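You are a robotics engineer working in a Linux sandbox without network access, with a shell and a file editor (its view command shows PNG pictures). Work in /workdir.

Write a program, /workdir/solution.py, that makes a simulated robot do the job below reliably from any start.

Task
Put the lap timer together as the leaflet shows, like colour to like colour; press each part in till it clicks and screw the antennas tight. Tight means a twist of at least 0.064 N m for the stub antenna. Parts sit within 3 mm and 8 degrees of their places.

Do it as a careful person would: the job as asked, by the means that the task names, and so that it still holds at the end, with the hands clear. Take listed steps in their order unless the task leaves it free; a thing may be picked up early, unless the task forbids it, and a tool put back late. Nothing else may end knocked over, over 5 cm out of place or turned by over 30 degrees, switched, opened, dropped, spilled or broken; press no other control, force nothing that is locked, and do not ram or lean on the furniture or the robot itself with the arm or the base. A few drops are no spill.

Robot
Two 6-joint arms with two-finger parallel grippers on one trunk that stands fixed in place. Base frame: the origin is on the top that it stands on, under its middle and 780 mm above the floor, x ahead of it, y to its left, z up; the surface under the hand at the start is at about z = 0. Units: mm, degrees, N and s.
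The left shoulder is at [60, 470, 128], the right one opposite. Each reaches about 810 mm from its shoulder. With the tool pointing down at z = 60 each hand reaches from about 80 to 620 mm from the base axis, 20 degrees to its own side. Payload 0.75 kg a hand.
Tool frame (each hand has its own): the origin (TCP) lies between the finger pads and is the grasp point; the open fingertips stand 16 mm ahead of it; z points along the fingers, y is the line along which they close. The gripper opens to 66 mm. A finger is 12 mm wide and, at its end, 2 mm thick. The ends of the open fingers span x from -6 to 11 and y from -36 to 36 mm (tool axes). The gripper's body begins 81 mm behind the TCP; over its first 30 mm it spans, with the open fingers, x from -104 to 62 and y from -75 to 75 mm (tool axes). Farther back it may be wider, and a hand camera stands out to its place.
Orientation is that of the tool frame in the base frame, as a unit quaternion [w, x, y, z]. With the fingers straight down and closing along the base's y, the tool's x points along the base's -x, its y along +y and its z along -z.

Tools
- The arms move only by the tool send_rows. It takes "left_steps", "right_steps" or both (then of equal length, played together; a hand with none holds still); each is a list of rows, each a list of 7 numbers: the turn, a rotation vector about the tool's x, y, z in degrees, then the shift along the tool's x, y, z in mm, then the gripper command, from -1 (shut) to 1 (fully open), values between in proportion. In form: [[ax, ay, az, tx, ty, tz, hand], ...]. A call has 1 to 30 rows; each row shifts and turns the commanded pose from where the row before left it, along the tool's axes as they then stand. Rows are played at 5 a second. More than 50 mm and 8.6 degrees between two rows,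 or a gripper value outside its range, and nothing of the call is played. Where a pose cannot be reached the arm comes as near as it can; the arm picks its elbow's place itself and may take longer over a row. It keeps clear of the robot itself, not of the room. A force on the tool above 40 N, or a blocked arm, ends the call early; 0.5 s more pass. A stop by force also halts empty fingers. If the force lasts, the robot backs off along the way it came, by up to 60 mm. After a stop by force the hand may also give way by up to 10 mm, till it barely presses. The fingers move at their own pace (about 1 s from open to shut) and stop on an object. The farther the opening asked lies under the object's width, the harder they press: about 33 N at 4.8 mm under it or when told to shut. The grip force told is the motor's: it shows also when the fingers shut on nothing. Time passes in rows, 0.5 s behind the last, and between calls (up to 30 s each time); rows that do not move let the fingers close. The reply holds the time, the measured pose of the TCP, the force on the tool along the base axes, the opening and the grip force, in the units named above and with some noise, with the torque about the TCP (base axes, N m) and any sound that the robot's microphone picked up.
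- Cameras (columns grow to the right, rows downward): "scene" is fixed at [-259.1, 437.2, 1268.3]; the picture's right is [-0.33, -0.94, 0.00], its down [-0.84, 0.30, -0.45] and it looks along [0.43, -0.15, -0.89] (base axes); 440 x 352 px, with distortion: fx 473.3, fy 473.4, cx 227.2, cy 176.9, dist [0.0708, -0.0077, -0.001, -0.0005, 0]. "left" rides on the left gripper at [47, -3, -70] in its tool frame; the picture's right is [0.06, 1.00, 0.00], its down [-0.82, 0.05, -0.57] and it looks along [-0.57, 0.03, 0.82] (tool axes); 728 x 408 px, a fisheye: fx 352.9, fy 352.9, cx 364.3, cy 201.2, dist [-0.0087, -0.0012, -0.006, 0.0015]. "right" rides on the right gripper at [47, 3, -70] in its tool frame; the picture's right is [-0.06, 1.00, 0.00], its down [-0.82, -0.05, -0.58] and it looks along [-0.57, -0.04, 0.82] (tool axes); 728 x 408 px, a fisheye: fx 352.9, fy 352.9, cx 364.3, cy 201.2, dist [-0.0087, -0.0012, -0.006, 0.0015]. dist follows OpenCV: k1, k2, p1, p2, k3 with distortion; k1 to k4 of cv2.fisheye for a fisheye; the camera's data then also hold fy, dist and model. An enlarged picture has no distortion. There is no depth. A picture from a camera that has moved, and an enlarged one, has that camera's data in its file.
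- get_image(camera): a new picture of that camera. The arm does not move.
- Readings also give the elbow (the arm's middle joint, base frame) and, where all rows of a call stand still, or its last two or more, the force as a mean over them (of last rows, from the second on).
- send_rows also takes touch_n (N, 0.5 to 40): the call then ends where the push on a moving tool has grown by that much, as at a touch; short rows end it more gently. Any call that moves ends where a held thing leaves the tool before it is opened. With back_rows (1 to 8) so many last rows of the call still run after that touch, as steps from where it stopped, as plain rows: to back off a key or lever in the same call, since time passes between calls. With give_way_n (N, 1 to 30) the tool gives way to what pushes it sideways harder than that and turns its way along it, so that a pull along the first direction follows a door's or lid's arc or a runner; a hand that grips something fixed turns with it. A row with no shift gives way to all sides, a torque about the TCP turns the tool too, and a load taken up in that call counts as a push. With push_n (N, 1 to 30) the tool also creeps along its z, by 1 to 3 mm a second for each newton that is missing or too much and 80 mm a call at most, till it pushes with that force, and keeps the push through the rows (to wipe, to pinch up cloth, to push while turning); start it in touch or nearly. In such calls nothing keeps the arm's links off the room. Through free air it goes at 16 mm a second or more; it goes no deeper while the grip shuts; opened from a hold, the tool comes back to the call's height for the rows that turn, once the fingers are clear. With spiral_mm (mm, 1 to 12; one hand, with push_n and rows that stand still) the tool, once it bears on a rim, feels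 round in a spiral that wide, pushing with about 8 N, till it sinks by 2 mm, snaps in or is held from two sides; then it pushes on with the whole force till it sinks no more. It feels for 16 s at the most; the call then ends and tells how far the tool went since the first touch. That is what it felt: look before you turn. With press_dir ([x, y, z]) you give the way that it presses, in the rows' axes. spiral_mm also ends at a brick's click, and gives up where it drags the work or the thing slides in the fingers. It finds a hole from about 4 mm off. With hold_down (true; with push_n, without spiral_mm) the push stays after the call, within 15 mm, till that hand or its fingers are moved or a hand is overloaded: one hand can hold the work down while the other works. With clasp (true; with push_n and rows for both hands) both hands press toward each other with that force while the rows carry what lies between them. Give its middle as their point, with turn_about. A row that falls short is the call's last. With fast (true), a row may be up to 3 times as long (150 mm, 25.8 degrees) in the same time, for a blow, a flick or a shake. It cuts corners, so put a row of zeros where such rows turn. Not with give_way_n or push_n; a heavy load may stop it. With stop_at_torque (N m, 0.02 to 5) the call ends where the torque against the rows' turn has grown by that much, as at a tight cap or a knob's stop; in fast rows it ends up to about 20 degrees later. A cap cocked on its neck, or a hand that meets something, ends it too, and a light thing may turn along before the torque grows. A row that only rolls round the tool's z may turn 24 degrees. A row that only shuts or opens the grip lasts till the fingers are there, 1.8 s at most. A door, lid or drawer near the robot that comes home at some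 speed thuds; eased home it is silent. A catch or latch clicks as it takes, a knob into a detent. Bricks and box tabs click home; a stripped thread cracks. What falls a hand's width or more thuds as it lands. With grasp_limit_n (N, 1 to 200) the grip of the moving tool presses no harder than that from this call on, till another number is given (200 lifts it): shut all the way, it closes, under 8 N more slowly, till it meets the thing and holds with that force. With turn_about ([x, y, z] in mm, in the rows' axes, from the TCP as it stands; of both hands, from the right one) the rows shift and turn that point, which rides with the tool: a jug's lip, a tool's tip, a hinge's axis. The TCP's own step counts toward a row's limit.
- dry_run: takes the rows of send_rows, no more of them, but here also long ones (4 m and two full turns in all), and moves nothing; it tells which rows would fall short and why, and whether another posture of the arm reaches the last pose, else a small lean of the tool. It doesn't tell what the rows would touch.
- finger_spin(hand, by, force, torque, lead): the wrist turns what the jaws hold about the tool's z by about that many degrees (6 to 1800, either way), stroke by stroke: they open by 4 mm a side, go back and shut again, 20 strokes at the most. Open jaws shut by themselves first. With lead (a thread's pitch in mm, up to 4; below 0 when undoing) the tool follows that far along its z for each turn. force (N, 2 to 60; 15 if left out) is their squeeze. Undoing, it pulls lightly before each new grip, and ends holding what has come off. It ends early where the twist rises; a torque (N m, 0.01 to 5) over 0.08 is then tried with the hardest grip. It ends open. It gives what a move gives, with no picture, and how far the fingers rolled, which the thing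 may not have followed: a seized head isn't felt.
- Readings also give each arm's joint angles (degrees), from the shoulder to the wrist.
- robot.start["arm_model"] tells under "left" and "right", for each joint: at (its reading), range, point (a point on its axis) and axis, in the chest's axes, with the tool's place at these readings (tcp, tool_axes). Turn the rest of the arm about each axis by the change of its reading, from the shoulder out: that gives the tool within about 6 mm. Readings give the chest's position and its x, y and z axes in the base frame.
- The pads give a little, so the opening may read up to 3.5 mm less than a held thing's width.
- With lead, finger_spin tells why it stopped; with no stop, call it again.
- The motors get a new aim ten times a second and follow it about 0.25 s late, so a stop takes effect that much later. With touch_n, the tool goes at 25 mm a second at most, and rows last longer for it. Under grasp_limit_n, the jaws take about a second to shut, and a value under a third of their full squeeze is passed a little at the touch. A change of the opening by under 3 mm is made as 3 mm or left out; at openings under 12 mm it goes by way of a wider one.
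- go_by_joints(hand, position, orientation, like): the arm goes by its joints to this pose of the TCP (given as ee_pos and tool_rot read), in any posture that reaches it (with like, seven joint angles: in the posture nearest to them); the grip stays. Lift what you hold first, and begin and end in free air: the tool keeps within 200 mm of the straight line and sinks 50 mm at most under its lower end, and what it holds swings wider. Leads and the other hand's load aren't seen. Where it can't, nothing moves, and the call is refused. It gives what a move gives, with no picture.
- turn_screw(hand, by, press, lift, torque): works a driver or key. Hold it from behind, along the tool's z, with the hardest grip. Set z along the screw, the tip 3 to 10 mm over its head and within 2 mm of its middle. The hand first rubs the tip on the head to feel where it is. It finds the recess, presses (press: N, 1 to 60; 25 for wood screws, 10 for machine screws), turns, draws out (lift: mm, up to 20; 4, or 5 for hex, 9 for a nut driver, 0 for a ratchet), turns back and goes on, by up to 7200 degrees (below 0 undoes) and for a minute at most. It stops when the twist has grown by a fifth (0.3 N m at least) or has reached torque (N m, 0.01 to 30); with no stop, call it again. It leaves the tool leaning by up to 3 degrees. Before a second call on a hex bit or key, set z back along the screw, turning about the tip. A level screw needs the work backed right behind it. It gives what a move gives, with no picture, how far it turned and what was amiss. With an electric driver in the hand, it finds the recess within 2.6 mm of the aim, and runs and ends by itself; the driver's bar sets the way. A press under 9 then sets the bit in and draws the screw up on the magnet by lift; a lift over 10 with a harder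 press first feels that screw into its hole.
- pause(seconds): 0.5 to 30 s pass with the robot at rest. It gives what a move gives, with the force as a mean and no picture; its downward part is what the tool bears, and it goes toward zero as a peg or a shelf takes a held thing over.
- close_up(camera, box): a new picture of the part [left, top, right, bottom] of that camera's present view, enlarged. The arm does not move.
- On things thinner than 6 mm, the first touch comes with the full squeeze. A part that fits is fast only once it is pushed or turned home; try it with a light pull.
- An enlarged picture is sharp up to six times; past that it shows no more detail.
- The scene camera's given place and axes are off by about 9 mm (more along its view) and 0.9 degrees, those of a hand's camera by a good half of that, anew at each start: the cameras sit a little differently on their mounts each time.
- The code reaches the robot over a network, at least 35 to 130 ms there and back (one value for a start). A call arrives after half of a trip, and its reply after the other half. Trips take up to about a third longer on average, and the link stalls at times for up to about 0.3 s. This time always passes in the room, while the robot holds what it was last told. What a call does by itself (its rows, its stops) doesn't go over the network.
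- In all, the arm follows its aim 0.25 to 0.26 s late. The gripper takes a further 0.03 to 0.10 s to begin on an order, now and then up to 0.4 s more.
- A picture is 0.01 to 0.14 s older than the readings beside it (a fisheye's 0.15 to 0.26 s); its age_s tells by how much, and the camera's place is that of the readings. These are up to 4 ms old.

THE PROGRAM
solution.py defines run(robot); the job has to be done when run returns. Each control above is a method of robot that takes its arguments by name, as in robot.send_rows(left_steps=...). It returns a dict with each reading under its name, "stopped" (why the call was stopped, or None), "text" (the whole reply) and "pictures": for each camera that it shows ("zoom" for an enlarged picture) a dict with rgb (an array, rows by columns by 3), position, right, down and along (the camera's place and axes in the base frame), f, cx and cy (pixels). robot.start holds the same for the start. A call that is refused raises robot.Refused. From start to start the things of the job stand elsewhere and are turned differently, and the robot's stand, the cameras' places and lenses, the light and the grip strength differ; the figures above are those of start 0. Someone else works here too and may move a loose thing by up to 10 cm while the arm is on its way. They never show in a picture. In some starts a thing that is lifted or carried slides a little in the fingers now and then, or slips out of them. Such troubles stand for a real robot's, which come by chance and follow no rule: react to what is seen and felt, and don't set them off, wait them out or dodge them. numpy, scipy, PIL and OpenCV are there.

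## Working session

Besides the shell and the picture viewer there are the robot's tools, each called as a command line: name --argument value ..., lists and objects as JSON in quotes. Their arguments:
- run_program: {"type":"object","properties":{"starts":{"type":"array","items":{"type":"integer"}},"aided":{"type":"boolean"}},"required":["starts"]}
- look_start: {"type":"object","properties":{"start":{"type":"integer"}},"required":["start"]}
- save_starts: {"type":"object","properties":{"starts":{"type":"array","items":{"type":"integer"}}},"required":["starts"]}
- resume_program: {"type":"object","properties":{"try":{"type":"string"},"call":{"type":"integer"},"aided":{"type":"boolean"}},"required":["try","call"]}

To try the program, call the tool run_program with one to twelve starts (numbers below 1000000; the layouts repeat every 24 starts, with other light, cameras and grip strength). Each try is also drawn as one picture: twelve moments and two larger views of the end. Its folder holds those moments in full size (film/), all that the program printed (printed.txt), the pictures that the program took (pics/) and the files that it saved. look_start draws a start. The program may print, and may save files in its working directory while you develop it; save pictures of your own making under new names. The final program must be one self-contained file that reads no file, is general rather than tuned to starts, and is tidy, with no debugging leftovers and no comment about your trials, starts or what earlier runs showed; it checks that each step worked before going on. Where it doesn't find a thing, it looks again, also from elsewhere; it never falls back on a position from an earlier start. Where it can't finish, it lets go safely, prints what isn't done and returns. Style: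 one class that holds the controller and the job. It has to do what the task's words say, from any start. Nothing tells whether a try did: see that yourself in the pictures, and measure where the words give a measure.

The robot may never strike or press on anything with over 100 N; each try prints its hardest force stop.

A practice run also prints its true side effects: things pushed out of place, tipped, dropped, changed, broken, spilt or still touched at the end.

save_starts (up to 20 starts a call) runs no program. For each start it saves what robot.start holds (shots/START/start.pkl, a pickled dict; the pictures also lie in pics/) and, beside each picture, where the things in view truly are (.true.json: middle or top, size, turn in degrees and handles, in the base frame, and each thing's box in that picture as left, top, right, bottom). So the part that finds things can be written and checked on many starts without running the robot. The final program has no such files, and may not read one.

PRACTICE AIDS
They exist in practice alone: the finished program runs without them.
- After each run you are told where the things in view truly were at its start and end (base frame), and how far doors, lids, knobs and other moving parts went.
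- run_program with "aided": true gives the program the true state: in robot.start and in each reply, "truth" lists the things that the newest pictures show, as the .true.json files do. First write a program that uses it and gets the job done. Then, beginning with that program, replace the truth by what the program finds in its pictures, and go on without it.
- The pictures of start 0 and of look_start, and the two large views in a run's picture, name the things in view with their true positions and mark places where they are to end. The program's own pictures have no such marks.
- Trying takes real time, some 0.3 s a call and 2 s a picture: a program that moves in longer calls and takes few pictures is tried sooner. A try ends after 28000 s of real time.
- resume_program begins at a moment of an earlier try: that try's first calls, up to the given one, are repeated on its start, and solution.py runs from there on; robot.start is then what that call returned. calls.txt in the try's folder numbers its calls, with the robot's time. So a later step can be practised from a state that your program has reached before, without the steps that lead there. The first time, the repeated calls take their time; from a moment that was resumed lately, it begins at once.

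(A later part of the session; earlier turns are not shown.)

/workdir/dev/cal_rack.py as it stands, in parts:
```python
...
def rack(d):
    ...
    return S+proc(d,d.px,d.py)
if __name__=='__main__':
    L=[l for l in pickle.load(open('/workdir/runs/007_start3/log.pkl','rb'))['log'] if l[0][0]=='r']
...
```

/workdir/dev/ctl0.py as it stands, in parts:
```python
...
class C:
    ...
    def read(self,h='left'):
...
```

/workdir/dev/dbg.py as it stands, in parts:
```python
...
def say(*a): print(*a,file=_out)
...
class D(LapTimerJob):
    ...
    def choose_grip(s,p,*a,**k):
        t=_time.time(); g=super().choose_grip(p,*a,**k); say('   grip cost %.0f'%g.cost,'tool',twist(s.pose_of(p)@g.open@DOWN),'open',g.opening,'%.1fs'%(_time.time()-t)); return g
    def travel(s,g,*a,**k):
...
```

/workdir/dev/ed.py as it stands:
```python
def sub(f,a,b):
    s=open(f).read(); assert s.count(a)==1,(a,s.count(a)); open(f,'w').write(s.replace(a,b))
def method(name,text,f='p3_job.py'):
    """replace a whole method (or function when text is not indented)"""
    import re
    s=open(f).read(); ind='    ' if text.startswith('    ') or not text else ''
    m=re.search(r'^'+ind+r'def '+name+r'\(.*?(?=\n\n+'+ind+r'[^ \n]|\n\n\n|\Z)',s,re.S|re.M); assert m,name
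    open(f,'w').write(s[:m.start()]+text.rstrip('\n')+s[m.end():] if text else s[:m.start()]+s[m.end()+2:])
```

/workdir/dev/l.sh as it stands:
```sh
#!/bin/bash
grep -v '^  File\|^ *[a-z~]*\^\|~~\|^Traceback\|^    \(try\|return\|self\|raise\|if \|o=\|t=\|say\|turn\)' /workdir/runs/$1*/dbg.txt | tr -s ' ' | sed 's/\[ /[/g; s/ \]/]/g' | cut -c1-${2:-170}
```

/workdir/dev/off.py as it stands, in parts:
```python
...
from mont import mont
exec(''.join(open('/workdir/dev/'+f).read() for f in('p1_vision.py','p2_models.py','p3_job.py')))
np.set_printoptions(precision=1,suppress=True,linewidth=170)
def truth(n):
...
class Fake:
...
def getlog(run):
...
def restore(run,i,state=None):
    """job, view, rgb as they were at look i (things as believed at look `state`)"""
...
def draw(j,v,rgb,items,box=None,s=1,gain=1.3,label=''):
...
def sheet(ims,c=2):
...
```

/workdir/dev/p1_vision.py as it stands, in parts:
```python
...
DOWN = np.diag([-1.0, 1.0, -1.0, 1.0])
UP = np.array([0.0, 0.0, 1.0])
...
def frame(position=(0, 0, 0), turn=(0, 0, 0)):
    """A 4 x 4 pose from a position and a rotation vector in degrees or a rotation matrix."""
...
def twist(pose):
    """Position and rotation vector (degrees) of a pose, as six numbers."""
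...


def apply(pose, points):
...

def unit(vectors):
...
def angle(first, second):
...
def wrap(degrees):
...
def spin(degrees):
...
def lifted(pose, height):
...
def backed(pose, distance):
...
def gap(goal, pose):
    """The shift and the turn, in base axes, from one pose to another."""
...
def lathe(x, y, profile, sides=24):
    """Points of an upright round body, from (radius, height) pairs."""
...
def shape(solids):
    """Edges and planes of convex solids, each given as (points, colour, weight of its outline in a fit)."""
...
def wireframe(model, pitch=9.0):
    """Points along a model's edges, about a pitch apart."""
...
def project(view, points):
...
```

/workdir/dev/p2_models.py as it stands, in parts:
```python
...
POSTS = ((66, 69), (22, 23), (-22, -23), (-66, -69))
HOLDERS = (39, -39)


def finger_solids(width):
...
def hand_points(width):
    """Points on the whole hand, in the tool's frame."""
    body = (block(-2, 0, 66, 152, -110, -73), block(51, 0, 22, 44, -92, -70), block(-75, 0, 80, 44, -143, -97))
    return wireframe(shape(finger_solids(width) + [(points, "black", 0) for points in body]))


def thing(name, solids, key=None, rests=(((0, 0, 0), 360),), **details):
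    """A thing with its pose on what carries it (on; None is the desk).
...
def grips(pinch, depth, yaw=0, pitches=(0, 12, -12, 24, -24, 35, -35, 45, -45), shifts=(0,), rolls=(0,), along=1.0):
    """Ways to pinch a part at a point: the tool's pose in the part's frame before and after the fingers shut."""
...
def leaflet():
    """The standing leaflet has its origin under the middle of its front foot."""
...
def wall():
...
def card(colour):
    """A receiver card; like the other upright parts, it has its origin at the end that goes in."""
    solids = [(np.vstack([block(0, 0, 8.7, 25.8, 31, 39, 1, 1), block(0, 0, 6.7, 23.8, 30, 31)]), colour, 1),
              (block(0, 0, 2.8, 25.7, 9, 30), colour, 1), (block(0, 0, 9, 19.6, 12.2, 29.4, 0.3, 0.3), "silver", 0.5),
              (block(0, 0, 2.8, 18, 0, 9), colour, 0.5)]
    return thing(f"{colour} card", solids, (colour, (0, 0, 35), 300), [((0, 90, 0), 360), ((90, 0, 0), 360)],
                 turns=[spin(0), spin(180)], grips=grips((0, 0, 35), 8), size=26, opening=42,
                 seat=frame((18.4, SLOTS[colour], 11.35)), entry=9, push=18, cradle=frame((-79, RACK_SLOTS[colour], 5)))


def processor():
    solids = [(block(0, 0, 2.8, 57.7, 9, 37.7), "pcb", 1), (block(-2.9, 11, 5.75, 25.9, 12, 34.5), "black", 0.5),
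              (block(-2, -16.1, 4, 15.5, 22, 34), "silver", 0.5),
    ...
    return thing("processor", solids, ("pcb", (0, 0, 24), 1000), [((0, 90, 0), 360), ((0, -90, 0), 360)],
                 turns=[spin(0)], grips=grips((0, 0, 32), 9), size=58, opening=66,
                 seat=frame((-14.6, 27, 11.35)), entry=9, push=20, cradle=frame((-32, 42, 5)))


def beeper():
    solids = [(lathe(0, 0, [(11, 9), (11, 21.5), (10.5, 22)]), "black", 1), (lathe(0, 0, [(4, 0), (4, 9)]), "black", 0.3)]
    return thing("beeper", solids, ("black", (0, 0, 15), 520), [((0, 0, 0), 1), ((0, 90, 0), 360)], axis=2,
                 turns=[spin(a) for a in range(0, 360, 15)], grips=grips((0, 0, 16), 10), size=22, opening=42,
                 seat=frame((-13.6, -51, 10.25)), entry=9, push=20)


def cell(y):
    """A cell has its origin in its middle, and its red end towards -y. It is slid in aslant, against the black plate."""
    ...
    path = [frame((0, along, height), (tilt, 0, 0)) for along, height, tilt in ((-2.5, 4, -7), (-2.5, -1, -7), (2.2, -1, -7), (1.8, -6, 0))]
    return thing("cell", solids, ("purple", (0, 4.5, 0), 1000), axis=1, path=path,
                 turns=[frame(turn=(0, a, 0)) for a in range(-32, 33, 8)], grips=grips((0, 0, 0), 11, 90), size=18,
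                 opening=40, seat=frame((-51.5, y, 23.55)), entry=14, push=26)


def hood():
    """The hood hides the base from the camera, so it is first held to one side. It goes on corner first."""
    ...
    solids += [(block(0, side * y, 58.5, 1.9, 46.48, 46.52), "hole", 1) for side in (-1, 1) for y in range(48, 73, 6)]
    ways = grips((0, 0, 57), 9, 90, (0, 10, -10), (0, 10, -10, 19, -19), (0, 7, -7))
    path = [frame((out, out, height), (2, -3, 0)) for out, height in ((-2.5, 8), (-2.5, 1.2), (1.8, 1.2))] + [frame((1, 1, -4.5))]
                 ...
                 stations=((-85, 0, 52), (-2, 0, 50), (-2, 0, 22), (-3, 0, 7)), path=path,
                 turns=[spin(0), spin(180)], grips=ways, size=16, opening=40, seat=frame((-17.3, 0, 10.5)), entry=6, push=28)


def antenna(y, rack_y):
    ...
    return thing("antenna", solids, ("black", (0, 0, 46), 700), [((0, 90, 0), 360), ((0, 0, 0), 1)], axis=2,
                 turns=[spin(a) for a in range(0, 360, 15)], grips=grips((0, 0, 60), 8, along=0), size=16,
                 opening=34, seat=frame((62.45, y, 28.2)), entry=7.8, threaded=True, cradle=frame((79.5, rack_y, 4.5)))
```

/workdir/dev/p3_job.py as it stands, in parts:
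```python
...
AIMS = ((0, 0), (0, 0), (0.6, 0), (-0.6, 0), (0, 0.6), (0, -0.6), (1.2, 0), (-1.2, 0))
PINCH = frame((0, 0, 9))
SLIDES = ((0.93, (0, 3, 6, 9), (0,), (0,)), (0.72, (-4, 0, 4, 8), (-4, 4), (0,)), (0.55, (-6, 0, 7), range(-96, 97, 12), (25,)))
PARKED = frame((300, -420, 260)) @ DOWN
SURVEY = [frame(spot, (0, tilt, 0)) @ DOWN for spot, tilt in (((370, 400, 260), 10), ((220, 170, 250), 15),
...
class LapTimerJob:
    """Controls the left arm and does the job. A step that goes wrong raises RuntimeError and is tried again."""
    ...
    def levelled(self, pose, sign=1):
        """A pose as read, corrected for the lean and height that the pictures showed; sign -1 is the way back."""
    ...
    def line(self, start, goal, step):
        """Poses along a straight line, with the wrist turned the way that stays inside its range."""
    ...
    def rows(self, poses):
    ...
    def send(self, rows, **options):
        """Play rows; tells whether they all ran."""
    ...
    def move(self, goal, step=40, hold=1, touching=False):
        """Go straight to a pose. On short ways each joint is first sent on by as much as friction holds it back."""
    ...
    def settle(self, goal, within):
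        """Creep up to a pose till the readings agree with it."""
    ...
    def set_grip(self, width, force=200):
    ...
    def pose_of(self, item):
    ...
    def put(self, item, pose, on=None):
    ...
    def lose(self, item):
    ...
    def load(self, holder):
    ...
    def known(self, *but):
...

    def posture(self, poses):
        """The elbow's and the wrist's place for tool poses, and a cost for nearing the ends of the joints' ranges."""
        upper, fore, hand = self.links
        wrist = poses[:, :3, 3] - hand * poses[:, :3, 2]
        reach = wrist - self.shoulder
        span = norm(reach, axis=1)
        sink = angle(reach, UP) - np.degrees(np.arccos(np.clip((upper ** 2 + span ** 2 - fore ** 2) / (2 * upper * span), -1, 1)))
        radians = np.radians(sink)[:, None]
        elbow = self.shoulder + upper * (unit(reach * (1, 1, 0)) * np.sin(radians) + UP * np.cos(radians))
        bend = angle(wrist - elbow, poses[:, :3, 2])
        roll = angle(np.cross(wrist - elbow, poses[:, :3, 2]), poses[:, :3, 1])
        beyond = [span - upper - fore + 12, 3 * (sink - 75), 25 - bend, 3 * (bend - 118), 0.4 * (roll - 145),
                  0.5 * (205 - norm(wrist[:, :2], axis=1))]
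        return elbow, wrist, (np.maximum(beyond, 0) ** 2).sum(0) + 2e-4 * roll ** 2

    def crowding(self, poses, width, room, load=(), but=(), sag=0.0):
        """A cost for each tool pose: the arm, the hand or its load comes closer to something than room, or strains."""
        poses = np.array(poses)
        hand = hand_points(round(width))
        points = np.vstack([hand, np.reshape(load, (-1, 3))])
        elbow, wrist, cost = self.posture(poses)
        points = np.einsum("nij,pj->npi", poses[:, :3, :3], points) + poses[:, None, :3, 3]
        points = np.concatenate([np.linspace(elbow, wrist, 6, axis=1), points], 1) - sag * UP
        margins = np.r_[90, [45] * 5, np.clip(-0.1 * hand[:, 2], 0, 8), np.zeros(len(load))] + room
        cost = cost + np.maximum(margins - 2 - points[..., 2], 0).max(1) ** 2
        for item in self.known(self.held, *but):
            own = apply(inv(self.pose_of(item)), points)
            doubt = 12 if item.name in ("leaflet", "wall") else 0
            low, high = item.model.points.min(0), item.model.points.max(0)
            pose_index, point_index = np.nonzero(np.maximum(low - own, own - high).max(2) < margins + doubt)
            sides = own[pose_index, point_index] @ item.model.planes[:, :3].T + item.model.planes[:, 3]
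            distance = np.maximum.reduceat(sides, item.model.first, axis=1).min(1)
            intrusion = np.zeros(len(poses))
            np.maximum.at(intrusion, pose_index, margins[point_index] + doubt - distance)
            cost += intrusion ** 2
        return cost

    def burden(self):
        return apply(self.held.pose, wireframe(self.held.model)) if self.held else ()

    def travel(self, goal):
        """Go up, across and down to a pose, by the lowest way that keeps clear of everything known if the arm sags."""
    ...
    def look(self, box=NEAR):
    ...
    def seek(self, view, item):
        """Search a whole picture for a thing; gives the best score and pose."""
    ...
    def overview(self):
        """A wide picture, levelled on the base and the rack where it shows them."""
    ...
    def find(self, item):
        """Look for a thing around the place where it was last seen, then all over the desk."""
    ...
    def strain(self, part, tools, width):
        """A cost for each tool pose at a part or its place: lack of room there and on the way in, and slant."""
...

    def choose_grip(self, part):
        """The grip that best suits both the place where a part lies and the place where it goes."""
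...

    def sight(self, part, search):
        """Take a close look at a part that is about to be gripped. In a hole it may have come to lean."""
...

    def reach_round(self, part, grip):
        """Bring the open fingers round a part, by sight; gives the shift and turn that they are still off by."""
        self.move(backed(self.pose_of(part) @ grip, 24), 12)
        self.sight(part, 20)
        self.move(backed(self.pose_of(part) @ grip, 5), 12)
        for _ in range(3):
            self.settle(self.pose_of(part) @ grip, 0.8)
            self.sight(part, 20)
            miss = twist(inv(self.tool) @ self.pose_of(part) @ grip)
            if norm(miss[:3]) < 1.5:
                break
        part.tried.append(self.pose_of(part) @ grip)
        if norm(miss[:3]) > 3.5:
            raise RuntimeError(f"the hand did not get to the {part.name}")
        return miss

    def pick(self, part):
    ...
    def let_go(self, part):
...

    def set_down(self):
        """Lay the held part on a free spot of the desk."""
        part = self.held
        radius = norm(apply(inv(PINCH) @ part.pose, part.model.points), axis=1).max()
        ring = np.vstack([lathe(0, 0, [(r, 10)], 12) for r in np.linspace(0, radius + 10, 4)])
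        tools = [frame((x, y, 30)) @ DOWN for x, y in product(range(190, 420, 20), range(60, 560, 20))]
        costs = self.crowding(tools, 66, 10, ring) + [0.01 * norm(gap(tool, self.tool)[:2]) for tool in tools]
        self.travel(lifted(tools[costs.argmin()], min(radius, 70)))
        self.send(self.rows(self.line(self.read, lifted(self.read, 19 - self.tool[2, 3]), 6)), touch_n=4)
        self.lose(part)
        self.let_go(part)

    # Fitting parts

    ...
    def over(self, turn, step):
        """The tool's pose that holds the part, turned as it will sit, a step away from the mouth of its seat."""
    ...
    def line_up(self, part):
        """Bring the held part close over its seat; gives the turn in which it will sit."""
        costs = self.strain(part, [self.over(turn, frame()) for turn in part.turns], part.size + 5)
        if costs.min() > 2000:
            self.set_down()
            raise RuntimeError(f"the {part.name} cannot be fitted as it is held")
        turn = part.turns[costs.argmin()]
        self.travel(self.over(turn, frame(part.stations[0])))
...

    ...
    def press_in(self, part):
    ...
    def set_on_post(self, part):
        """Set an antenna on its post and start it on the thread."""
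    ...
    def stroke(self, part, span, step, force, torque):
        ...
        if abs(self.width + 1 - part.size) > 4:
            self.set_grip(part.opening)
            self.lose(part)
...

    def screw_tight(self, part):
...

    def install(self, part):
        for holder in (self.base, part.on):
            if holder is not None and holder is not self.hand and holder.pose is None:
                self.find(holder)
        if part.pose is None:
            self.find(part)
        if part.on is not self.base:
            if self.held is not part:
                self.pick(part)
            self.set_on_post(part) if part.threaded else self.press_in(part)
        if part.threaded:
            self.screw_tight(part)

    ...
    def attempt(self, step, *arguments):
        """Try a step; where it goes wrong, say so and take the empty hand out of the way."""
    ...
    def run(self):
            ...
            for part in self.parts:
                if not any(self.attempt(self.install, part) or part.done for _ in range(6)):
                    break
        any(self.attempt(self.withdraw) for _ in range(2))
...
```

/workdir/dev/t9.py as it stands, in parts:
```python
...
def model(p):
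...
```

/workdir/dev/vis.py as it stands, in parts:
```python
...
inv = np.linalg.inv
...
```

```bash
cd /workdir/dev && python3 -c "
from off import *
import collections
N=collections.defaultdict(list)
for n in range(24):
    for f in glob.glob('/workdir/shots/%d/pics/*.true.json'%n):
        T=json.load(open(f)); T=T if isinstance(T,list) else T['things']
        for t in T: N[t['name']].append(t['centre'])
for k,v in N.items(): v=np.array(v); print(k,len(v),v.min(0),v.max(0))
l=getlog('034_start37')
for i in (0,59): print(cv2.imdecode(l[i]['pic']['rgb'],1).shape,l[i]['pic']['f'])
"; ./l.sh 034_start34 150 | sed -n '/===== beeper/,$p' | head -40
```

```text
red receiver card 72 [152.  42.  24.] [261.  67.  24.]
yellow receiver card 72 [146. 134.  24.] [264. 159.  24.]
green receiver card 72 [153.  -4.  24.] [259.  21.  24.]
blue receiver card 72 [149.  88.  24.] [263. 113.  24.]
processor card 72 [193. 107.  24.] [309. 132.  24.]
round beeper 72 [ 96. -29.  11.] [564. 279.  16.]
purple cell 144 [146. -53.   9.] [459. 413.  22.]
timer hood 72 [232. 477.  32.] [397. 584.  32.]
stub antenna 288 [306.  -4.  39.] [424. 161.  39.]
timer parts rack 48 [236.  65.  10.] [340.  87.  10.]
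timer base 42 [297. 290.  18.] [347. 290.  18.]
flight battery 27 [ 367. -250.   19.] [ 417. -250.   19.]
charger start key 24 [ 501. -473.   42.] [ 501. -473.   42.]
charger mode dial 24 [ 509. -534.   49.] [ 509. -534.   49.]
charging tile 21 [ 409. -498.    3.] [ 409. -498.    3.]
timer leaflet 21 [529. 186. 133.] [595. 376. 133.]
orange battery's plug 3 [ 541. -534.   66.] [ 541. -534.   66.]
anticlockwise spare propeller 6 [ 482. -191.    4.] [ 482. -191.    4.]
(728, 728, 3) 525.6
(728, 728, 3) 525.6
===== beeper #179 p50
 grip cost 19 tool [154.1 78.4 25. -11.7 -8.6 -104.6] open 42 1.2s
 travelled 9s #182 t 246.3 tool [159.7 94.5 107.6 -11.1 -9. -104.5] F [-0.26, -0.4, 2.66] T [0.16, -0.02, -0.05] w 41.7 elb 392.2
 p50 seek beeper 0.89 [158.7 75.6 -1.9 0.2 0.3 0.6] 0s
 grip cost 18 tool [159.1 76.5 24.1 -11. -8.1 -103.9] open 42 1.1s
 travelled 3s #184 t 249.0 tool [160.7 85.7 78.1 -11.4 -8.2 -104.] F [0.07, -1.01, 2.2] T [0.21, 0.0, -0.02] w 41.7 elb 372.1
 p51 sight 0.96/144 [158.7 75.6 -1.7 -0.1 -0. 0.6]
 p52 sight 0.00/173 None
TROUBLE the beeper is not where it was
===== beeper #188 p53
 travelled 3s #189 t 256.4 tool [211.4 78.2 202.8 -5.6 13.7 -35.] F [-3.28, 6.5, -2.65] T [-0.11, -0.12, 0.03] w 65.7 elb 343.1
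 p53 base 0.76 431 [292.3 301.6 -1.1] lean [0.1 -1.6] rise -2.5 
 p53 rack 0.80 520 [292.7 84.5 -6.7] lean [-0. -1.5] rise -2.6 
 p53 seek beeper 0.77 [123.5 135.3 1. -1. -0. -0.3] 0s
 grip cost 19 tool [123.2 136.9 27. -8.7 -10.9 -74.9] open 42 1.0s
 ! call 191 ["left hand out of reach, approached as far as the arm can: row 7 (row 7: the arm would meet the robot's body; short by 19.0 mm and 6.0 de
 travelled 4s #191 t 260.4 tool [130.5 143.4 118.4 -9. -6.6 -69.1] F [1.1, -6.1, 0.2] T [0.14, 0.11, -0.03] w 41.7 elb 445.0
 p54 seek beeper 0.76 [122.2 135.5 -2.3 -2.2 4.8 -0.9] 0s
 grip cost 6 tool [125.2 135.9 23.5 -3.4 4.1 -30.9] open 42 1.1s
 travelled 4s #193 t 264.0 tool [128.1 137.2 82.2 -4.4 3.1 -31.9] F [-1.61, 5.25, -0.42] T [-0.17, -0.08, 0.0] w 41.7 elb 398.9
 p55 sight 0.74/139 [122.4 134.9 -0.4 2.8 2.1 -1.1]
 ! call 195 ["left hand out of reach, approached as far as the arm can: row 3 (row 3: the arm would meet the robot's body; short by 7.0 mm and 1.0 deg
 p56 sight 0.63/153 [122.4 135.3 -0.6 3.8 1. -1.1]
 ! call 197 ["left hand out of reach, approached as far as the arm can: row 2 (row 2: the arm would meet the robot's body; short by 9.0 mm and 1.0 deg
 ! call 198 ["left hand out of reach, approached as far as the arm can: row 2 (row 2: the arm would meet the robot's body; short by 6.0 mm and 1.0 deg
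 ! call 199 ["left hand out of reach, approached as far as the arm can: row 2 (row 2: the arm would meet the robot's body; short by 7.0 mm and 1.0 deg
 ! call 200 ["left hand out of reach, approached as far as the arm can: row 2 (row 2: the arm would meet the robot's body; short by 7.0 mm and 1.0 deg
 ! call 201 ["left hand out of reach, approached as far as the arm can: row 2 (row 2: the arm would meet the robot's body; short by 7.0 mm and 1.0 deg
 ! call 202 ["left hand out of reach, approached as far as the arm can: row 2 (row 2: the arm would meet the robot's body; short by 7.0 mm and 1.0 deg
 ! call 203 ["left hand out of reach, approached as far as the arm can: row 2 (row 2: the arm would meet the robot's body; short by 7.0 mm and 1.0 deg
 p57 sight 0.66/154 [122.7 135.3 -0.6 4.7 -0. -1.2]
 ! call 205 ["left hand out of reach, approached as far as the arm can: row 2 (row 2: the arm would meet the robot's body; short by 7.0 mm and 1.0 deg
 ! call 206 ["left hand out of reach, approached as far as the arm can: row 2 (row 2: the arm would meet the robot's body; short by 7.0 mm and 1.0 deg
 ! call 207 ["left hand out of reach, approached as far as the arm can: row 2 (row 2: the arm would meet the robot's body; short by 7.0 mm and 1.0 deg
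 ! call 208 ["left hand out of reach, approached as far as the arm can: row 2 (row 2: the arm would meet the robot's body; short by 7.0 mm and 1.0 deg
 ! call 209 ["left hand out of reach, approached as far as the arm can: row 2 (row 2: the arm would meet the robot's body; short by 7.0 mm and 1.0 deg
 ! call 210 ["left hand out of reach, approached as far as the arm can: row 2 (row 2: the arm would meet the robot's body; short by 7.0 mm and 1.0 deg
 p58 sight 0.69/154 [123. 135.5 -0.6 5.6 -0.8 -1.2]
 ! call 212 ["left hand out of reach, approached as far as the arm can: row 2 (row 2: the arm would meet the robot's body; short by 7.0 mm and 1.0 deg
 ! call 213 ["left hand out of reach, approached as far as the arm can: row 2 (row 2: the arm would meet the robot's body; short by 7.0 mm and 1.0 deg
```

```bash
cd /workdir/dev && cp p1_vision.py old/p1_034.py && cp p2_models.py old/p2_034.py && cp p3_job.py old/p3_034.py && cat > e5.py <<'E'
from ed import *
method('wireframe','''def skin(model):
    """Points along a model's edges and, wider apart, on its faces."""
    def thinned(points, pitch):
        return points[np.unique((points / pitch).round(), axis=0, return_index=True)[1]]

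    edges = [np.linspace(a, b, 2 + int(norm(b - a) / 9)) for a, b in model.points[model.ends]]
    faces = [np.linspace(np.linspace(a, b, 14), np.linspace(a, c, 14), 14).reshape(-1, 3)
             for points, _, _ in model.solids for a, b, c in points[ConvexHull(points).simplices]]
    return np.vstack([thinned(np.vstack(edges), 2), thinned(np.vstack(faces), 14)])''','p1_vision.py')
f='p2_models.py'
sub(f,'return wireframe(shape(','return skin(shape(')
method('grips','''def grips(pinch, depth, opening, yaw=0, pitches=PITCHES, shifts=(0,), rolls=(0,), along=1.0, cost=0.0):
    """Ways to pinch a part at a point: the tool's pose in the part's frame before and after the fingers shut."""
    def tool(flip, pitch, shift, roll):
        return frame(pinch, (0, 0, yaw + flip)) @ DOWN @ frame(turn=(roll, pitch, 0)) @ frame((-along, shift, -depth))
    return [SimpleNamespace(open=tool(flip, pitch, shift, roll), shut=tool(flip, pitch, 0, 0),
                            opening=min(66, opening + 2 * abs(shift)),
                            cost=cost + 0.05 * pitch ** 2 + 0.05 * shift ** 2 + 0.3 * roll ** 2)
            for flip, pitch, shift, roll in product((0, 180), pitches, shifts, rolls)]''',f)
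sub(f,'HOLDERS = (39, -39)\n','HOLDERS = (39, -39)\nPITCHES = (0, 12, -12, 24, -24, 35, -35, 45, -45)\n')
sub(f,'grips=grips((0, 0, 35), 8), size=26, opening=42,','grips=grips((0, 0, 35), 8, 42), size=26,')
sub(f,'grips=grips((0, 0, 32), 9), size=58, opening=66,','grips=grips((0, 0, 32), 9, 66), size=58,')
method('beeper','''def beeper():
    """The beeper stands on its pin, leans on its pin and its rim, or lies on its side."""
    solids = [(lathe(0, 0, [(11, 9), (11, 21.5), (10.5, 22)]), "black", 1), (lathe(0, 0, [(4, 0), (4, 9)]), "black", 0.3)]
    ways = grips((0, 0, 16), 10, 42, pitches=range(-108, 109, 12))
    ways += grips((0, 0, 16), 12, 31, pitches=range(-108, 109, 12), cost=25)
    return thing("beeper", solids, ("black", (0, 0, 15), 520), [((0, 0, 0), 1), ((0, 51, 0), 360), ((0, 90, 0), 360)],
                 axis=2, turns=[spin(a) for a in range(0, 360, 15)], grips=ways, size=22,
                 seat=frame((-13.6, -51, 10.25)), entry=9, push=20)''',f)
sub(f,'''    return thing("cell", solids, ("purple", (0, 4.5, 0), 1000), axis=1, path=path,
                 turns=[frame(turn=(0, a, 0)) for a in range(-32, 33, 8)], grips=grips((0, 0, 0), 11, 90), size=18,
                 opening=40, seat=frame((-51.5, y, 23.55)), entry=14, push=26)''','''    ways = [way for at in (0, 13, -13, 25, -25) for depth, opening, cost in ((11, 40, 0), (13, 27, 25))
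            for way in grips((0, at, 0), depth, opening, 90, cost=cost + 100 * abs(at))]
    return thing("cell", solids, ("purple", (0, 4.5, 0), 1000), axis=1, path=path,
                 turns=[frame(turn=(0, a, 0)) for a in range(-40, 41, 8)], grips=ways, size=18,
                 seat=frame((-51.5, y, 23.55)), entry=14, push=26)''')
sub(f,'grips((0, 0, 57), 9, 90, (0,','grips((0, 0, 57), 9, 40, 90, (0,')
sub(f,'size=16, opening=40, seat','size=16, seat')
sub(f,'''grips=grips((0, 0, 60), 8, along=0), size=16,
                 opening=34, seat''','''grips=grips((0, 0, 60), 8, 34, along=0), size=16,
                 seat''')
f='p3_job.py'
method('posture','''    def posture(self, poses):
        """The elbow's and the wrist's place for tool poses, and a cost for nearing the ends of the joints' ranges."""
        upper, fore, hand = self.links
        axes = (self.levelled(poses[-1], -1) @ inv(poses[-1]))[:3, :3] @ poses[:, :3, :3]
        wrist = poses[:, :3, 3] - hand * axes[..., 2]
        reach = wrist - self.shoulder
        span = norm(reach, axis=1)
        sink = angle(reach, UP) - np.degrees(np.arccos(np.clip((upper ** 2 + span ** 2 - fore ** 2) / (2 * upper * span), -1, 1)))
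        radians = np.radians(sink)[:, None]
        elbow = self.shoulder + upper * (unit(reach * (1, 1, 0)) * np.sin(radians) + UP * np.cos(radians))
        bend = angle(wrist - elbow, axes[..., 2])
        roll = angle(np.cross(wrist - elbow, axes[..., 2]), axes[..., 1])
        beyond = [span - upper - fore + 12, 3 * (sink - 75), 25 - bend, 3 * (bend - 118), 0.4 * (roll - 145),
                  0.8 * (30 - reach @ (0.974, 0.225, 0))]
        return elbow, wrist, (np.maximum(beyond, 0) ** 2).sum(0) + 2e-4 * roll ** 2''')
method('crowding','''    def crowding(self, poses, width, room, load=(), but=(), sag=0.0):
        """A cost for each tool pose: the arm, the hand or its load comes closer to something than room, or strains."""
        def penalty(intrusion):
            return np.maximum(intrusion, 0) ** 2 + 12 * np.maximum(intrusion - room + 1.5, 0) ** 2

        poses = np.array(poses)
        hand = hand_points(round(width))
        points = np.vstack([hand, np.reshape(load, (-1, 3))])
        elbow, wrist, cost = self.posture(poses)
        points = points @ poses[:, :3, :3].transpose(0, 2, 1) + poses[:, None, :3, 3]
        cost += np.maximum(55 - 0.5 * norm(points[:, :len(hand), :2] - self.shoulder[:2], axis=2).min(1), 0) ** 2
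        points = np.concatenate([np.linspace(elbow, wrist, 6, axis=1), points], 1) - sag * UP
        margins = np.r_[90, [45] * 5, np.clip(-0.08 * hand[:, 2], 0, 8), np.zeros(len(load))] + room
        cost += penalty((margins - 2 - points[..., 2]).max(1))
        for item in self.known(self.held, *but):
            own = apply(inv(self.pose_of(item)), points)
            doubt = 12 if item.name in ("leaflet", "wall") else 0
            low, high = item.model.points.min(0), item.model.points.max(0)
            pose_index, point_index = np.nonzero(np.maximum(low - own, own - high).max(2) < margins + doubt)
            sides = own[pose_index, point_index] @ item.model.planes[:, :3].T + item.model.planes[:, 3]
            distance = np.maximum.reduceat(sides, item.model.first, axis=1).min(1)
            intrusion = np.zeros(len(poses))
            np.maximum.at(intrusion, pose_index, margins[point_index] + doubt - distance)
            cost += penalty(intrusion)
        return cost''')
sub(f,'apply(self.held.pose, wireframe(self.held.model))','apply(self.held.pose, skin(self.held.model))')
method('strain','''    def easiest(self, part, tools, width, limit=np.inf):
        """Of tool poses at a part or its place, the one with most room there and on the way in: its cost and index."""
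        tools = np.array(tools)
        slant = angle(tools[:, :3, 2], -UP)
        costs = 0.03 * slant ** 2 + np.where(slant > 56, np.inf, 0)
        for old in part.tried:
            costs += 60 * ((norm(tools[:, :3, 3] - old[:3, 3], axis=1) < 10) & (np.abs(tools - old)[:, :3, :3].max((1, 2)) < 0.2))
        for back, room, share in ((0, 5, 1), (25, 7, 0.3), (55, 10, 0.2)):
            hopeful = costs < limit
            if hopeful.any():
                costs[hopeful] += share * self.crowding(backed(tools[hopeful], back), width, room, but=[part])
        return costs.min(), costs.argmin()''')
method('choose_grip','''    def free_spot(self, part):
        """The place on the desk that has most room for a part and the hand."""
        radius = norm(part.model.points[:, :2], axis=1).max() + 25
        disc = skin(shape([(lathe(0, 0, [(radius, 20), (radius, 25)], 12), "black", 0)]))
        tools = [frame((x, y, 60)) @ DOWN for x, y in product(range(170, 451, 20), range(40, 561, 20))]
        way = [0.02 * norm(gap(tool, self.pose_of(part))[:2]) for tool in tools]
        return frame(tools[np.argmin(self.crowding(tools, 40, 30, disc, [part]) + way)][:3, 3] * (1, 1, 0))

    def laying(self, part, grip, spot, limit=np.inf):
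        """The best way to lay a part that is held so on a spot, as upright as can be: its cost and the tool's pose."""
        best = limit, None
        for rest, _ in part.rests:
            tools = [spot @ spin(yaw) @ rest @ turn @ grip for yaw in range(0, 360, 45) for turn in part.turns]
            tilt = 0.02 * angle(rest[:3, 2], UP) ** 2
            cost, index = self.easiest(part, tools, part.size + 6, best[0] - tilt)
            if cost + tilt < best[0]:
                best = cost + tilt, tools[index]
        return best

    def choose_grip(self, part):
        """The grip that best suits both where a part lies and its seat; where that is poor, one to lay it elsewhere."""
        pose, best = self.pose_of(part), SimpleNamespace(cost=3000, open=None)
        pose = lifted(pose, max(0.0, -apply(pose, part.model.points)[:, 2].min()))
        for detour in (False, True):
            spot = self.free_spot(part) if detour and best.cost > DETOUR else None
            for grip in sorted(part.grips, key=lambda grip: grip.cost):
                cost = DETOUR if detour else grip.cost
                if cost >= best.cost:
                    break
                taking, index = self.easiest(part, [pose @ turn @ grip.open for turn in part.turns], grip.opening, best.cost - cost)
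                cost, turn = cost + taking, part.turns[index]
                if detour:
                    cost += self.laying(part, grip.shut, spot, best.cost - cost)[0]
                else:
                    seats = [self.base.pose @ part.seat @ turn @ grip.shut for turn in part.turns]
                    cost += self.easiest(part, seats, part.size + 5, best.cost - cost)[0]
                if cost < best.cost - 1e-6:
                    best = SimpleNamespace(cost=cost, open=turn @ grip.open, shut=turn @ grip.shut, opening=grip.opening, detour=detour)
        if best.open is None:
            self.lose(part)
            raise RuntimeError(f"the {part.name} lies so that it cannot be gripped")
        return best''')
sub(f,'PINCH = frame((0, 0, 9))\n','PINCH = frame((0, 0, 9))\nDETOUR = 90\n')
sub(f,'''        costs = self.strain(part, [self.over(turn, frame()) for turn in part.turns], part.size + 5)
        if costs.min() > 2000:''','''        cost, index = self.easiest(part, [self.over(turn, frame()) for turn in part.turns], part.size + 5)
        if cost > 2000:''')
sub(f,'turn = part.turns[costs.argmin()]','turn = part.turns[index]')
sub(f,'self.set_grip(part.opening)','self.set_grip(part.size + 18)')
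E
python3 e5.py && cat > t14.py <<'E'
"""planner on the true layouts"""
from off import *
def world(n):
    T=truth(n); j=LapTimerJob(Fake(0,[])); g=lambda k:[t for t in T if k in t['name']]
    A=np.array([t['centre'] for t in g('antenna')])[:,:2]; d=unit(A[np.argmax(A[:,1])]-A[np.argmin(A[:,1])]); yaw=np.degrees(np.arctan2(d[1],d[0]))-90
    j.rack.pose=frame((*A.mean(0),0),(0,0,yaw))@frame((-79.5,0,0))
    j.base.pose=frame((347 if n%24 in(5,19,22) else 297,290,0))
    h=g('hood')[0]; j.hood.pose=frame((*h['centre'][:2],0),(0,0,h['yaw']-90))
    b=g('beeper')[0]; B=j.parts[5]
    B.pose=frame(b['centre'],(0,0,b['yaw']))@frame(turn=(b['tilt'],0,0))@frame((0,0,-11))
    for c,t in zip(j.parts[6:8],g('purple')):
        lean=np.degrees(np.arcsin((t['centre'][2]-9)/32.5)) if 12<t['centre'][2]<20 else 0
        c.pose=frame(t['centre'],(0,0,t['yaw']-90))@frame(turn=(lean,0,0))
        if lean and min(abs(apply(inv(j.rack.pose)@c.pose,(0,32,0))[1]),999)>abs(apply(inv(j.rack.pose)@c.pose,(0,-32,0))[1]): c.pose=frame(t['centre'],(0,0,t['yaw']-90))@frame(turn=(-lean,0,0))
    L=[t for f in glob.glob('/workdir/shots/%d/pics/*.true.json'%(n%24)) for t in (lambda T:T if isinstance(T,list) else T['things'])(json.load(open(f))) if 'leaflet' in t['name']]
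    w=wall(); w.pose=frame((350,650,0),(0,0,90)); j.room.append(w)
    if L: l=leaflet(); l.pose=frame((*L[0]['centre'][:2],0),(0,0,wrap(2*(L[0]['yaw']-90))/2))@frame((-96,0,0)); j.room.append(l)
    return j
def clear(j,part,tool,width):
    H=hand_points(round(width)); P=apply(tool,H); out=[('desk',P[:,2].min(),H[P[:,2].argmin(),2])]
    for it in j.known(part):
        d=np.maximum.reduceat(apply(inv(j.pose_of(it)),P)@it.model.planes[:,:3].T+it.model.planes[:,3],it.model.first,axis=1).min(1)
        out.append((it.name[:4],d.min(),H[d.argmin(),2]))
    return ' '.join('%s %.1f@%d'%o for o in sorted(out,key=lambda o:o[1])[:3] if o[1]<9)
if __name__=='__main__':
  print(len(hand_points(40)))
  for n in map(int,sys.argv[1:]) if sys.argv[1:] else range(24):
    j=world(n)
    for k,p in enumerate(j.parts):
        t=time.time(); g=j.choose_grip(p); dt=time.time()-t; tool=j.pose_of(p)@g.open
        if g.cost>12 or dt>3: print(n,p.name[:8],'cost %.0f'%g.cost,'DETOUR' if g.detour else '',twist(tool@DOWN).round().astype(int).tolist(),'open',g.opening,'|',clear(j,p,tool,g.opening),'%.1fs'%dt,flush=True)
        j.put(p,j.base.pose@p.seat,j.base)
E
time python3 t14.py 4 5 6 8 9 11 13
```

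```text
810
4 green ca cost 18  [197, -4, 48, 0, 12, 0] open 42 |  0.1s
4 beeper cost 21  [99, 246, 26, -1, 12, 7] open 42 |  0.6s
4 cell cost 35  [401, 48, 22, -6, 6, -88] open 27 | desk 3.9@16 rack 7.8@8 ante 7.8@-49 0.2s
4 cell cost 32  [440, -24, 20, -11, 9, 101] open 40 | desk 3.7@16 0.1s
5 cell cost 136  [441, 4, 21, -28, -9, -104] open 27 | desk 1.0@16 rack 2.2@16 ante 4.4@-36 2.7s
5 antenna cost 16  [399, 4, 72, -5, -11, -49] open 34 |  0.5s
6 green ca cost 18  [197, -4, 48, 0, 12, 0] open 42 |  0.1s
6 beeper cost 171 DETOUR [249, 195, 20, -14, 14, 91] open 42 | desk 4.6@16 base 5.5@1 3.6s
6 cell cost 50  [151, 70, 21, 14, 9, 67] open 27 | rack 1.9@1 desk 2.0@16 0.3s
8 green ca cost 18  [197, -4, 48, 0, 12, 0] open 42 |  0.1s
8 beeper cost 21  [240, 14, 31, 0, 0, -75] open 42 | rack 1.0@16 0.3s
8 cell cost 39  [187, 180, 22, -8, 0, 5] open 27 | rack 2.0@8 desk 3.9@16 0.2s
8 cell cost 71  [154, 11, 21, -1, 16, 78] open 27 | rack 1.1@2 desk 3.6@16 0.3s
9 cell cost 200  [349, -38, 20, -37, -13, 175] open 27 | rack -0.9@16 desk 3.3@16 3.3s
11 beeper cost 212 DETOUR [167, 61, 23, 0, 6, -5] open 31 | desk 6.8@16 3.3s
11 cell cost 43  [452, 13, 20, -13, -7, -56] open 40 | desk -0.5@16 0.2s
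13 beeper cost 49  [153, -13, 26, -1, 12, 8] open 42 |  0.8s
13 cell cost 213  [407, 67, 20, 15, 35, 92] open 27 | desk -1.9@16 rack -0.8@16 ante 8.5@16 3.6s<string>:975: RuntimeWarning: invalid value encountered in scalar add

real	0m28.604s
user	0m35.568s
sys	0m1.366s
```

```bash
cd /workdir/dev && cat > e6.py <<'E'
from ed import *
f='p3_job.py'
sub(f,'''                cost, turn = cost + taking, part.turns[index]
                if detour:''','''                cost, turn = cost + taking, part.turns[index]
                if cost >= best.cost:
                    continue
                if detour:''')
sub(f,'''costs = 0.03 * slant ** 2 + np.where(slant > 56, np.inf, 0)
''','''costs = 0.03 * slant ** 2 + np.where(slant > 56, np.inf, 0) + 0.02 * angle(tools[:, :3, 0], self.read[:3, 0])
''')
method('pick','''    def approach(self, part):
        """Bring the open hand over a part and choose the grip; a loose part is looked for anew from there."""
        def hover():
            grip = self.choose_grip(part)
            self.grip = grip.opening / 33 - 1
            self.travel(backed(self.pose_of(part) @ grip.open, 55 if part.on else 85))
            return grip

        grip = hover()
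        for _ in range(0 if part.on else 3):
            self.lose(part)
            views = self.overview(), self.look()
            if not any(self.spot(view, part, 0.55) for view in views[::-1]):
                raise RuntimeError(f"the {part.name} is not where it was")
            grip = hover()
            if norm(gap(part.pose, part.last_seen)[:3]) < 30:
                break
        return grip

    def pick(self, part):
        grip = self.approach(part)
        if part.on is None:
            self.move(backed(part.pose @ grip.open, 55), 12)
        self.sight(part, 70)
        self.reach_round(part, grip.open)
        self.set_grip(0)
        if abs(self.width + 1.3 - part.size) > 3:
            self.set_grip(grip.opening)
            raise RuntimeError(f"the fingers missed the {part.name}")
        miss = twist(inv(self.tool) @ self.pose_of(part) @ grip.open)
        self.hold = frame((miss[0], 0, miss[2]), (0, miss[4], 0)) @ inv(grip.shut)
        self.put(part, self.tool @ self.hold, self.hand)
        self.move(lifted(self.tool, 25), 8, 0)
        if grip.detour:
            self.set_down()''')
method('reach_round','''    def reach_round(self, part, grip):
        """Bring the open fingers round a part, by sight."""
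        part.tried.append(self.pose_of(part) @ grip)
        self.move(backed(self.pose_of(part) @ grip, 24), 12)
        self.sight(part, 20)
        if self.width < part.size + 12:
            self.settle(backed(self.pose_of(part) @ grip, 20), 1)
        self.move(backed(self.pose_of(part) @ grip, 5), 12)
        for _ in range(3):
            self.settle(self.pose_of(part) @ grip, 0.8)
            self.sight(part, 20)
            miss = norm(gap(self.pose_of(part) @ grip, self.tool)[:3])
            if miss < 1.5:
                break
        if miss > 3.5:
            raise RuntimeError(f"the hand did not get to the {part.name}")''')
method('set_down','''    def set_down(self):
        """Lay the held part on a free spot of the desk."""
        part = self.held
        spot = self.free_spot(part)
        tool = self.laying(part, inv(part.pose), spot)[1]
        if tool is None:
            tool = lifted(spot, self.burden()[:, 2].max()) @ DOWN
        self.travel(lifted(tool, 50))
        self.overview()
        self.settle(lifted(tool, 15), 2)
        self.send(self.rows(self.line(self.read, lifted(self.read, -26), 2)), touch_n=5)
        self.put(part, self.pose_of(part))
        self.let_go(part)''')
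method('install','''    def install(self, part):
        for holder in (self.base, part.on):
            if holder is not None and holder is not self.hand and holder.pose is None:
                self.find(holder)
        if part.pose is None:
            self.find(part)
        if part.on is not self.base and part is not self.held:
            self.pick(part)
        if part is self.held:
            self.set_on_post(part) if part.threaded else self.press_in(part)
        if part.threaded and part.on is self.base:
            self.screw_tight(part)''')
sub(f,'''                if not any(self.attempt(self.install, part) or part.done for _ in range(6)):
                    break''','''                for _ in range(8):
                    if not part.done:
                        self.attempt(self.install, part)
                if not part.done:
                    break''')
sub('dbg.py',"say('   grip cost %.0f'%g.cost,","say('   grip cost %.0f'%g.cost,'DETOUR' if g.detour else '',")
E
python3 e6.py; ./l.sh 034_start28 160 | sed -n '/===== red/,/===== processor/p' | grep -v "travelled\|before\|base 0" | head -90
```

```text
===== red card #10 p5
 grip cost 17 tool [194. 41.6 47.6 0. 12. -0.] open 42 0.9s
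 p5 rack 0.67 371 [269. 60.6 0.7] lean [0.5 1.2] rise -0.3 
 p5 sight 0.85/169 [-79.3 -23.1 5.1 -0. 0.4 -0.2]
 p6 rack 0.70 276 [268.9 61. 1.] lean [0.4 1.4] rise 0.5 
 p6 sight 0.95/230 [-79.2 -23.2 4.6 0. 0.4 -0.2]
 p7 rack 0.78 227 [268.8 61.5 1.] lean [0.5 1.2] rise 0.8 
 p7 sight 0.94/290 [-79. -23.3 3.9 -0.1 0.4 0.2]
 grip #18 t 43.5 tool [193. 36.5 46.8 0.1 12.3 0.9] F [1.58, -3.14, 7.2] T [0.3, 0.1, -0.09] w 24.9 elb 293.1
 held 0.91 0.91/5 [7.1 0.2 -42.9 0.1 -12.1 -0.1] miss [1.4 -0.9 32.1]
 held 0.88 0.88/5 [7.1 0.2 -42.8 0.2 -12. -0.1] miss [-1.5 0.4 12.7]
 held 0.86 0.86/5 [7. 0. -42.8 -0. -11.9 0.2] miss [-1.2 -1.3 7.2]
 peck from [0.2 0.3 1.9] #33
 held 0.88 0.88/5 [7. 0. -42.8 -0. -11.9 0.2] miss [2.1 -0.9 -2.2]
 held 0.88 0.88/5 [6.9 0. -42.8 0. -11.9 0.2] miss [2.1 -1. -2.1]
 ! call 38 ["stopped in row 8: touch"]
 pushed #39 t 70.8 tool [313.9 343.7 61.6 -0.1 12.1 0.3] F [-5.16, 2.25, -0.75] T [-0.06, -0.24, 0.0] w 24.9 elb 444.0
 ! call 40 ["stopped in row 25: touch"]
 pushed #41 t 77.7 tool [327.1 344.2 53.9 -1.7 8.1 0.7] F [-1.42, 0.97, -0.75] T [-0.09, -0.15, 0.03] w 24.9 elb 444.9
TROUBLE the red card did not click
===== red card #42 p13
 held 0.09 0.64/64 SLID[-3.9 -0. -4.8 -1. 36.6 -0.4] [-10.9 0.5 -35. 1. 24.8 0.3] miss [-14.7 1.1 41.9]
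 held 0.74 0.76/5 [-10.6 0.6 -35.7 1.1 24.4 0.3] miss [3.4 2.4 9.7]
 held 0.74 0.82/5 [-11. 0.5 -35.5 1. 25.1 0.3] miss [-1. 0.3 6.7]
 peck from [-0.1 -0. 1.5] #51
 held 0.73 0.79/5 [-10.8 0.6 -35.6 1.1 24.9 0.3] miss [0.4 0.1 -3.3]
 ! call 54 ['heard: snap', "stopped in row 14: touch"]
 pushed #55 t 103.1 tool [307.5 343.4 47.4 -1.8 -26.5 -0.4] F [-2.26, 0.99, 2.93] T [0.26, 0.03, 0.06] w 24.9 elb 482.9
 seat 0.99 290 [18.3 57. 12.2 -0.2 -0.5 0.3] off 0.8
===== yellow card #59 p18
 grip cost 2 tool [189.6 129.1 48. 0. 0. 1.] open 42 0.4s
 p18 rack 0.77 434 [268.5 62.2 0.1] lean [0.5 1.3] rise 0.3 
 p18 sight 1.00/203 [-79.2 69. 5.1 -0. 0.3 -0.]
 p19 rack 0.77 411 [268.6 62.4 0.2] lean [0.4 1.4] rise 0.4 
 p19 sight 1.00/268 [-79.4 69.1 5.5 -0. 0.4 -0.2]
 p20 rack 0.75 385 [268.8 62.5 0.2] lean [0.5 1.4] rise 0.2 
 p20 sight 0.94/348 [-79.3 69. 5.2 0. 0.5 0.1]
 grip #70 t 121.2 tool [190. 131.5 47.5 -0.1 0.2 0.] F [0.86, -2.86, -0.62] T [-0.06, -0.04, 0.01] w 24.9 elb 369.0
 held 0.66 0.72/13 [-0.6 0.1 -41.9 0.3 0.4 0.2] miss [-5.6 0.4 32.4]
 held 0.73 0.76/13 SLID[-1.1 0.2 2.4 0.5 5.2 -0.2] [-2.3 -0.1 -44.1 -0.5 5.5 0.2] miss [-1.6 1.5 11.4]
 held 0.73 0.74/5 [-2.8 -0.2 -44. -0.6 6.3 0.1] miss [-0.4 -0.6 6.6]
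 peck from [0.3 -0.3 1.8] #81
 held 0.77 0.82/5 [-2.3 -0.1 -44. -0.6 5.6 0.1] miss [1.1 1.3 -2.]
 peck from [0.9 -0.4 2.4] #89
 held 0.73 0.84/5 [-2.3 -0.2 -44. -0.7 5.6 0.2] miss [0.1 0.1 -2.1]
 ! call 92 ["stopped in row 10: touch"]
 pushed #93 t 153.1 tool [315. 305. 61. -0.5 -7.3 0.9] F [-0.96, 1.34, -0.74] T [-0.16, -0.1, 0.0] w 24.9 elb 451.1
 ! call 94 ["stopped in row 21: touch"]
 pushed #95 t 159.3 tool [324.4 304.8 57.4 -2.3 -10.8 0.6] F [-1.45, 1.1, -0.37] T [-0.11, -0.2, -0.07] w 24.9 elb 452.0
TROUBLE the yellow card did not click
===== yellow card #96 p26
 held 0.31 0.72/64 SLID[-4.2 -0.1 -4.2 -0.9 33.3 0.3] [-17. 0.4 -32.9 0.5 38.8 0.1] miss [-16.8 0.7 40.7]
 held 0.81 0.82/5 [-16.8 0.4 -33.4 0.5 39. 0.1] miss [7. -1.5 15.8]
 held 0.81 0.81/5 [-16.8 0.4 -33.4 0.5 39.1 0.1] miss [0. 1.5 6.6]
 peck from [-0.4 -0.1 1.2] #107
 held 0.85 0.86/5 [-16.9 0.4 -33.3 0.5 39.2 0.1] miss [2.4 -1.4 -0.3]
 peck from [-0.9 -0.1 0.4] #115
 held 0.85 0.85/5 [-17. 0.4 -33.2 0.4 39.3 0.] miss [-1.7 -0. -1.6]
 peck from [1. -0.3 1.9] #120
 held 0.85 0.85/5 [-17.2 0.3 -33. 0.4 39.7 0.1] miss [1.2 -1.2 -0.3]
 peck from [-0.4 0.2 1.3] #128
 held 0.84 0.85/5 [-17.2 0.3 -33.1 0.4 39.6 0.2] miss [-1.2 -0. -3.]
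 ! call 131 ['heard: snap', "stopped in row 14: touch"]
 pushed #132 t 213.4 tool [300.1 306. 46.9 -0.7 -41.4 0.2] F [-0.7, 0.97, 2.61] T [0.03, 0.01, -0.06] w 24.9 elb 462.9
 seat 0.86 344 [18.3 19. 11.9 0.2 -0.3 0.6] off 0.6
===== green card #136 p34
 grip cost 17 tool [192.7 -6.7 47.6 -0. 12. 0.2] open 42 0.2s
 p34 rack 0.72 326 [267.2 63.1 -0.1] lean [0.5 1.3] rise 0.1 
 p34 sight 0.99/183 [-78.9 -69. 4.8 0. -0.1 -0.4]
 p35 rack 0.72 325 [267.1 63.5 0.1] lean [0.5 1.4] rise 0.7 
 p35 sight 1.00/231 [-78.9 -69. 4.6 0. 0. -0.3]
 p36 rack 0.76 375 [267.1 64.1 0.4] lean [0.7 1.3] rise 1.1 
 p36 sight 0.87/299 [-78.9 -68.9 4.4 0.1 0.1 -0.8]
 grip #147 t 232.4 tool [190.6 -6.2 48.3 0.2 11.9 -0.1] F [-2.55, 6.26, 0.06] T [-0.12, -0.12, 0.02] w 24.9 elb 263.9
 held 0.88 0.88/5 [7.2 0. -43.5 -0. -11.8 -0.] miss [-4.2 -3.8 28.9]
 held 0.87 0.89/5 [7.2 0.1 -43.4 0. -11.6 0.1] miss [0.4 0.5 13.4]
 held 0.87 0.90/5 [7.3 0.1 -43.3 0.1 -11.7 0.1] miss [-0.5 0.7 6.7]
 peck from [0.4 -0.8 1.1] #162
 held 0.88 0.90/5 [7. -0. -43.4 -0.1 -11.4 0.2] miss [-3. 0.5 -1.8]
 peck from [0.2 1. 2.] #170
 held 0.85 0.87/5 [7.6 0.1 -43.4 -0. -12.1 0.2] miss [0.2 0.2 -3.]
 ! call 173 ['heard: snap', "stopped in row 13: touch"]
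 pushed #174 t 267.7 tool [314.9 267.7 54.4 -0.2 10.8 0.5] F [0.58, -0.5, 2.24] T [0.09, 0.02, 0.0] w 24.9 elb 413.1
 seat 0.89 185 [18.6 -19. 12.1 0.1 -0.6 -0.3] off 0.8
===== blue card #178 p43
 grip cost 2 tool [188.9 86.5 48. 0. 0. 0.4] open 42 0.2s
 p43 rack 0.66 512 [267.5 63.2 -0.3] lean [0.4 1.3] rise 0.7 
 p43 sight 0.92/205 [-79.2 22.9 5.3 -0.1 0.3 0.1]
 p44 rack 0.62 457 [267.5 64. -0.2] lean [0.4 1.3] rise 1.3 
 p44 sight 0.93/265 [-79.3 22.8 5.6 -0.1 0.4 0.2]
```

```bash
cd /workdir/dev && cat > t15.py <<'E'
from off import *
ims=[]
for run,i in [('034_start34',50),('034_start34',53),('034_start34',54),('034_start34',55),('034_start35',48),('034_start35',49),('034_start30',55),('034_start30',56)]:
    j,v,rgb=restore(run,i); B=j.parts[5]; B.last_seen=B.pose; B.pose=None
    R=B.rests; out=[]
    for r in R:
        B.rests=[r]; s,p=j.seek(v,B); out.append('%.2f'%s)
    B.rests=R; t=time.time(); s,p=j.seek(v,B); print(run,i,out,'%.2f'%s,twist(p),'tilt %.0f'%angle(p[:3,2],UP),'%.1fs'%(time.time()-t))
    j.put(B,p); c=project(v,apply(inv(v.camera)@p,(0,0,13))).astype(int); x,y=np.clip(c-60,0,v.size-120)
    ims.append(draw(j,v,rgb,[B],(x,y,120,120),2.5,1.8,'%s %d'%(run[-2:],i)))
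sheet(ims,4)
E
python3 t15.py
```

```text
034_start34 50 ['0.88', '0.77', '0.64'] 0.88 [158.7  75.6  -1.9   0.2   0.4   0.5] tilt 0 0.4s
034_start34 53 ['0.86', '0.90', '0.80'] 0.90 [115.8 144.    2.9  21.   48.2 -44.1] tilt 51 0.6s
034_start34 54 ['0.76', '0.96', '0.51'] 0.96 [130.  124.7   0.1 -53.1  29.  110.9] tilt 51 0.4s
034_start34 55 ['0.74', '0.99', '0.36'] 0.99 [129.4 123.5   2.4 -50.8  31.4 115.1] tilt 49 0.4s
034_start35 48 ['0.86', '0.97', '0.85'] 0.97 [168.1  72.7   2.8  36.9  42.  -76.9] tilt 51 1.4s
034_start35 49 ['0.26', '0.46', '0.92'] 0.92 [ 183.9   60.4    4.2 -125.3    1.2  127.4] tilt 89 0.4s
034_start30 55 ['0.43', '0.76', '0.94'] 0.94 [253.6 180.    2.5 -72.6  63.3  78.1] tilt 87 0.8s
034_start30 56 ['0.35', '0.52', '0.84'] 0.84 [258.6 178.1   9.9 -70.   61.2  76.2] tilt 84 0.9s
```

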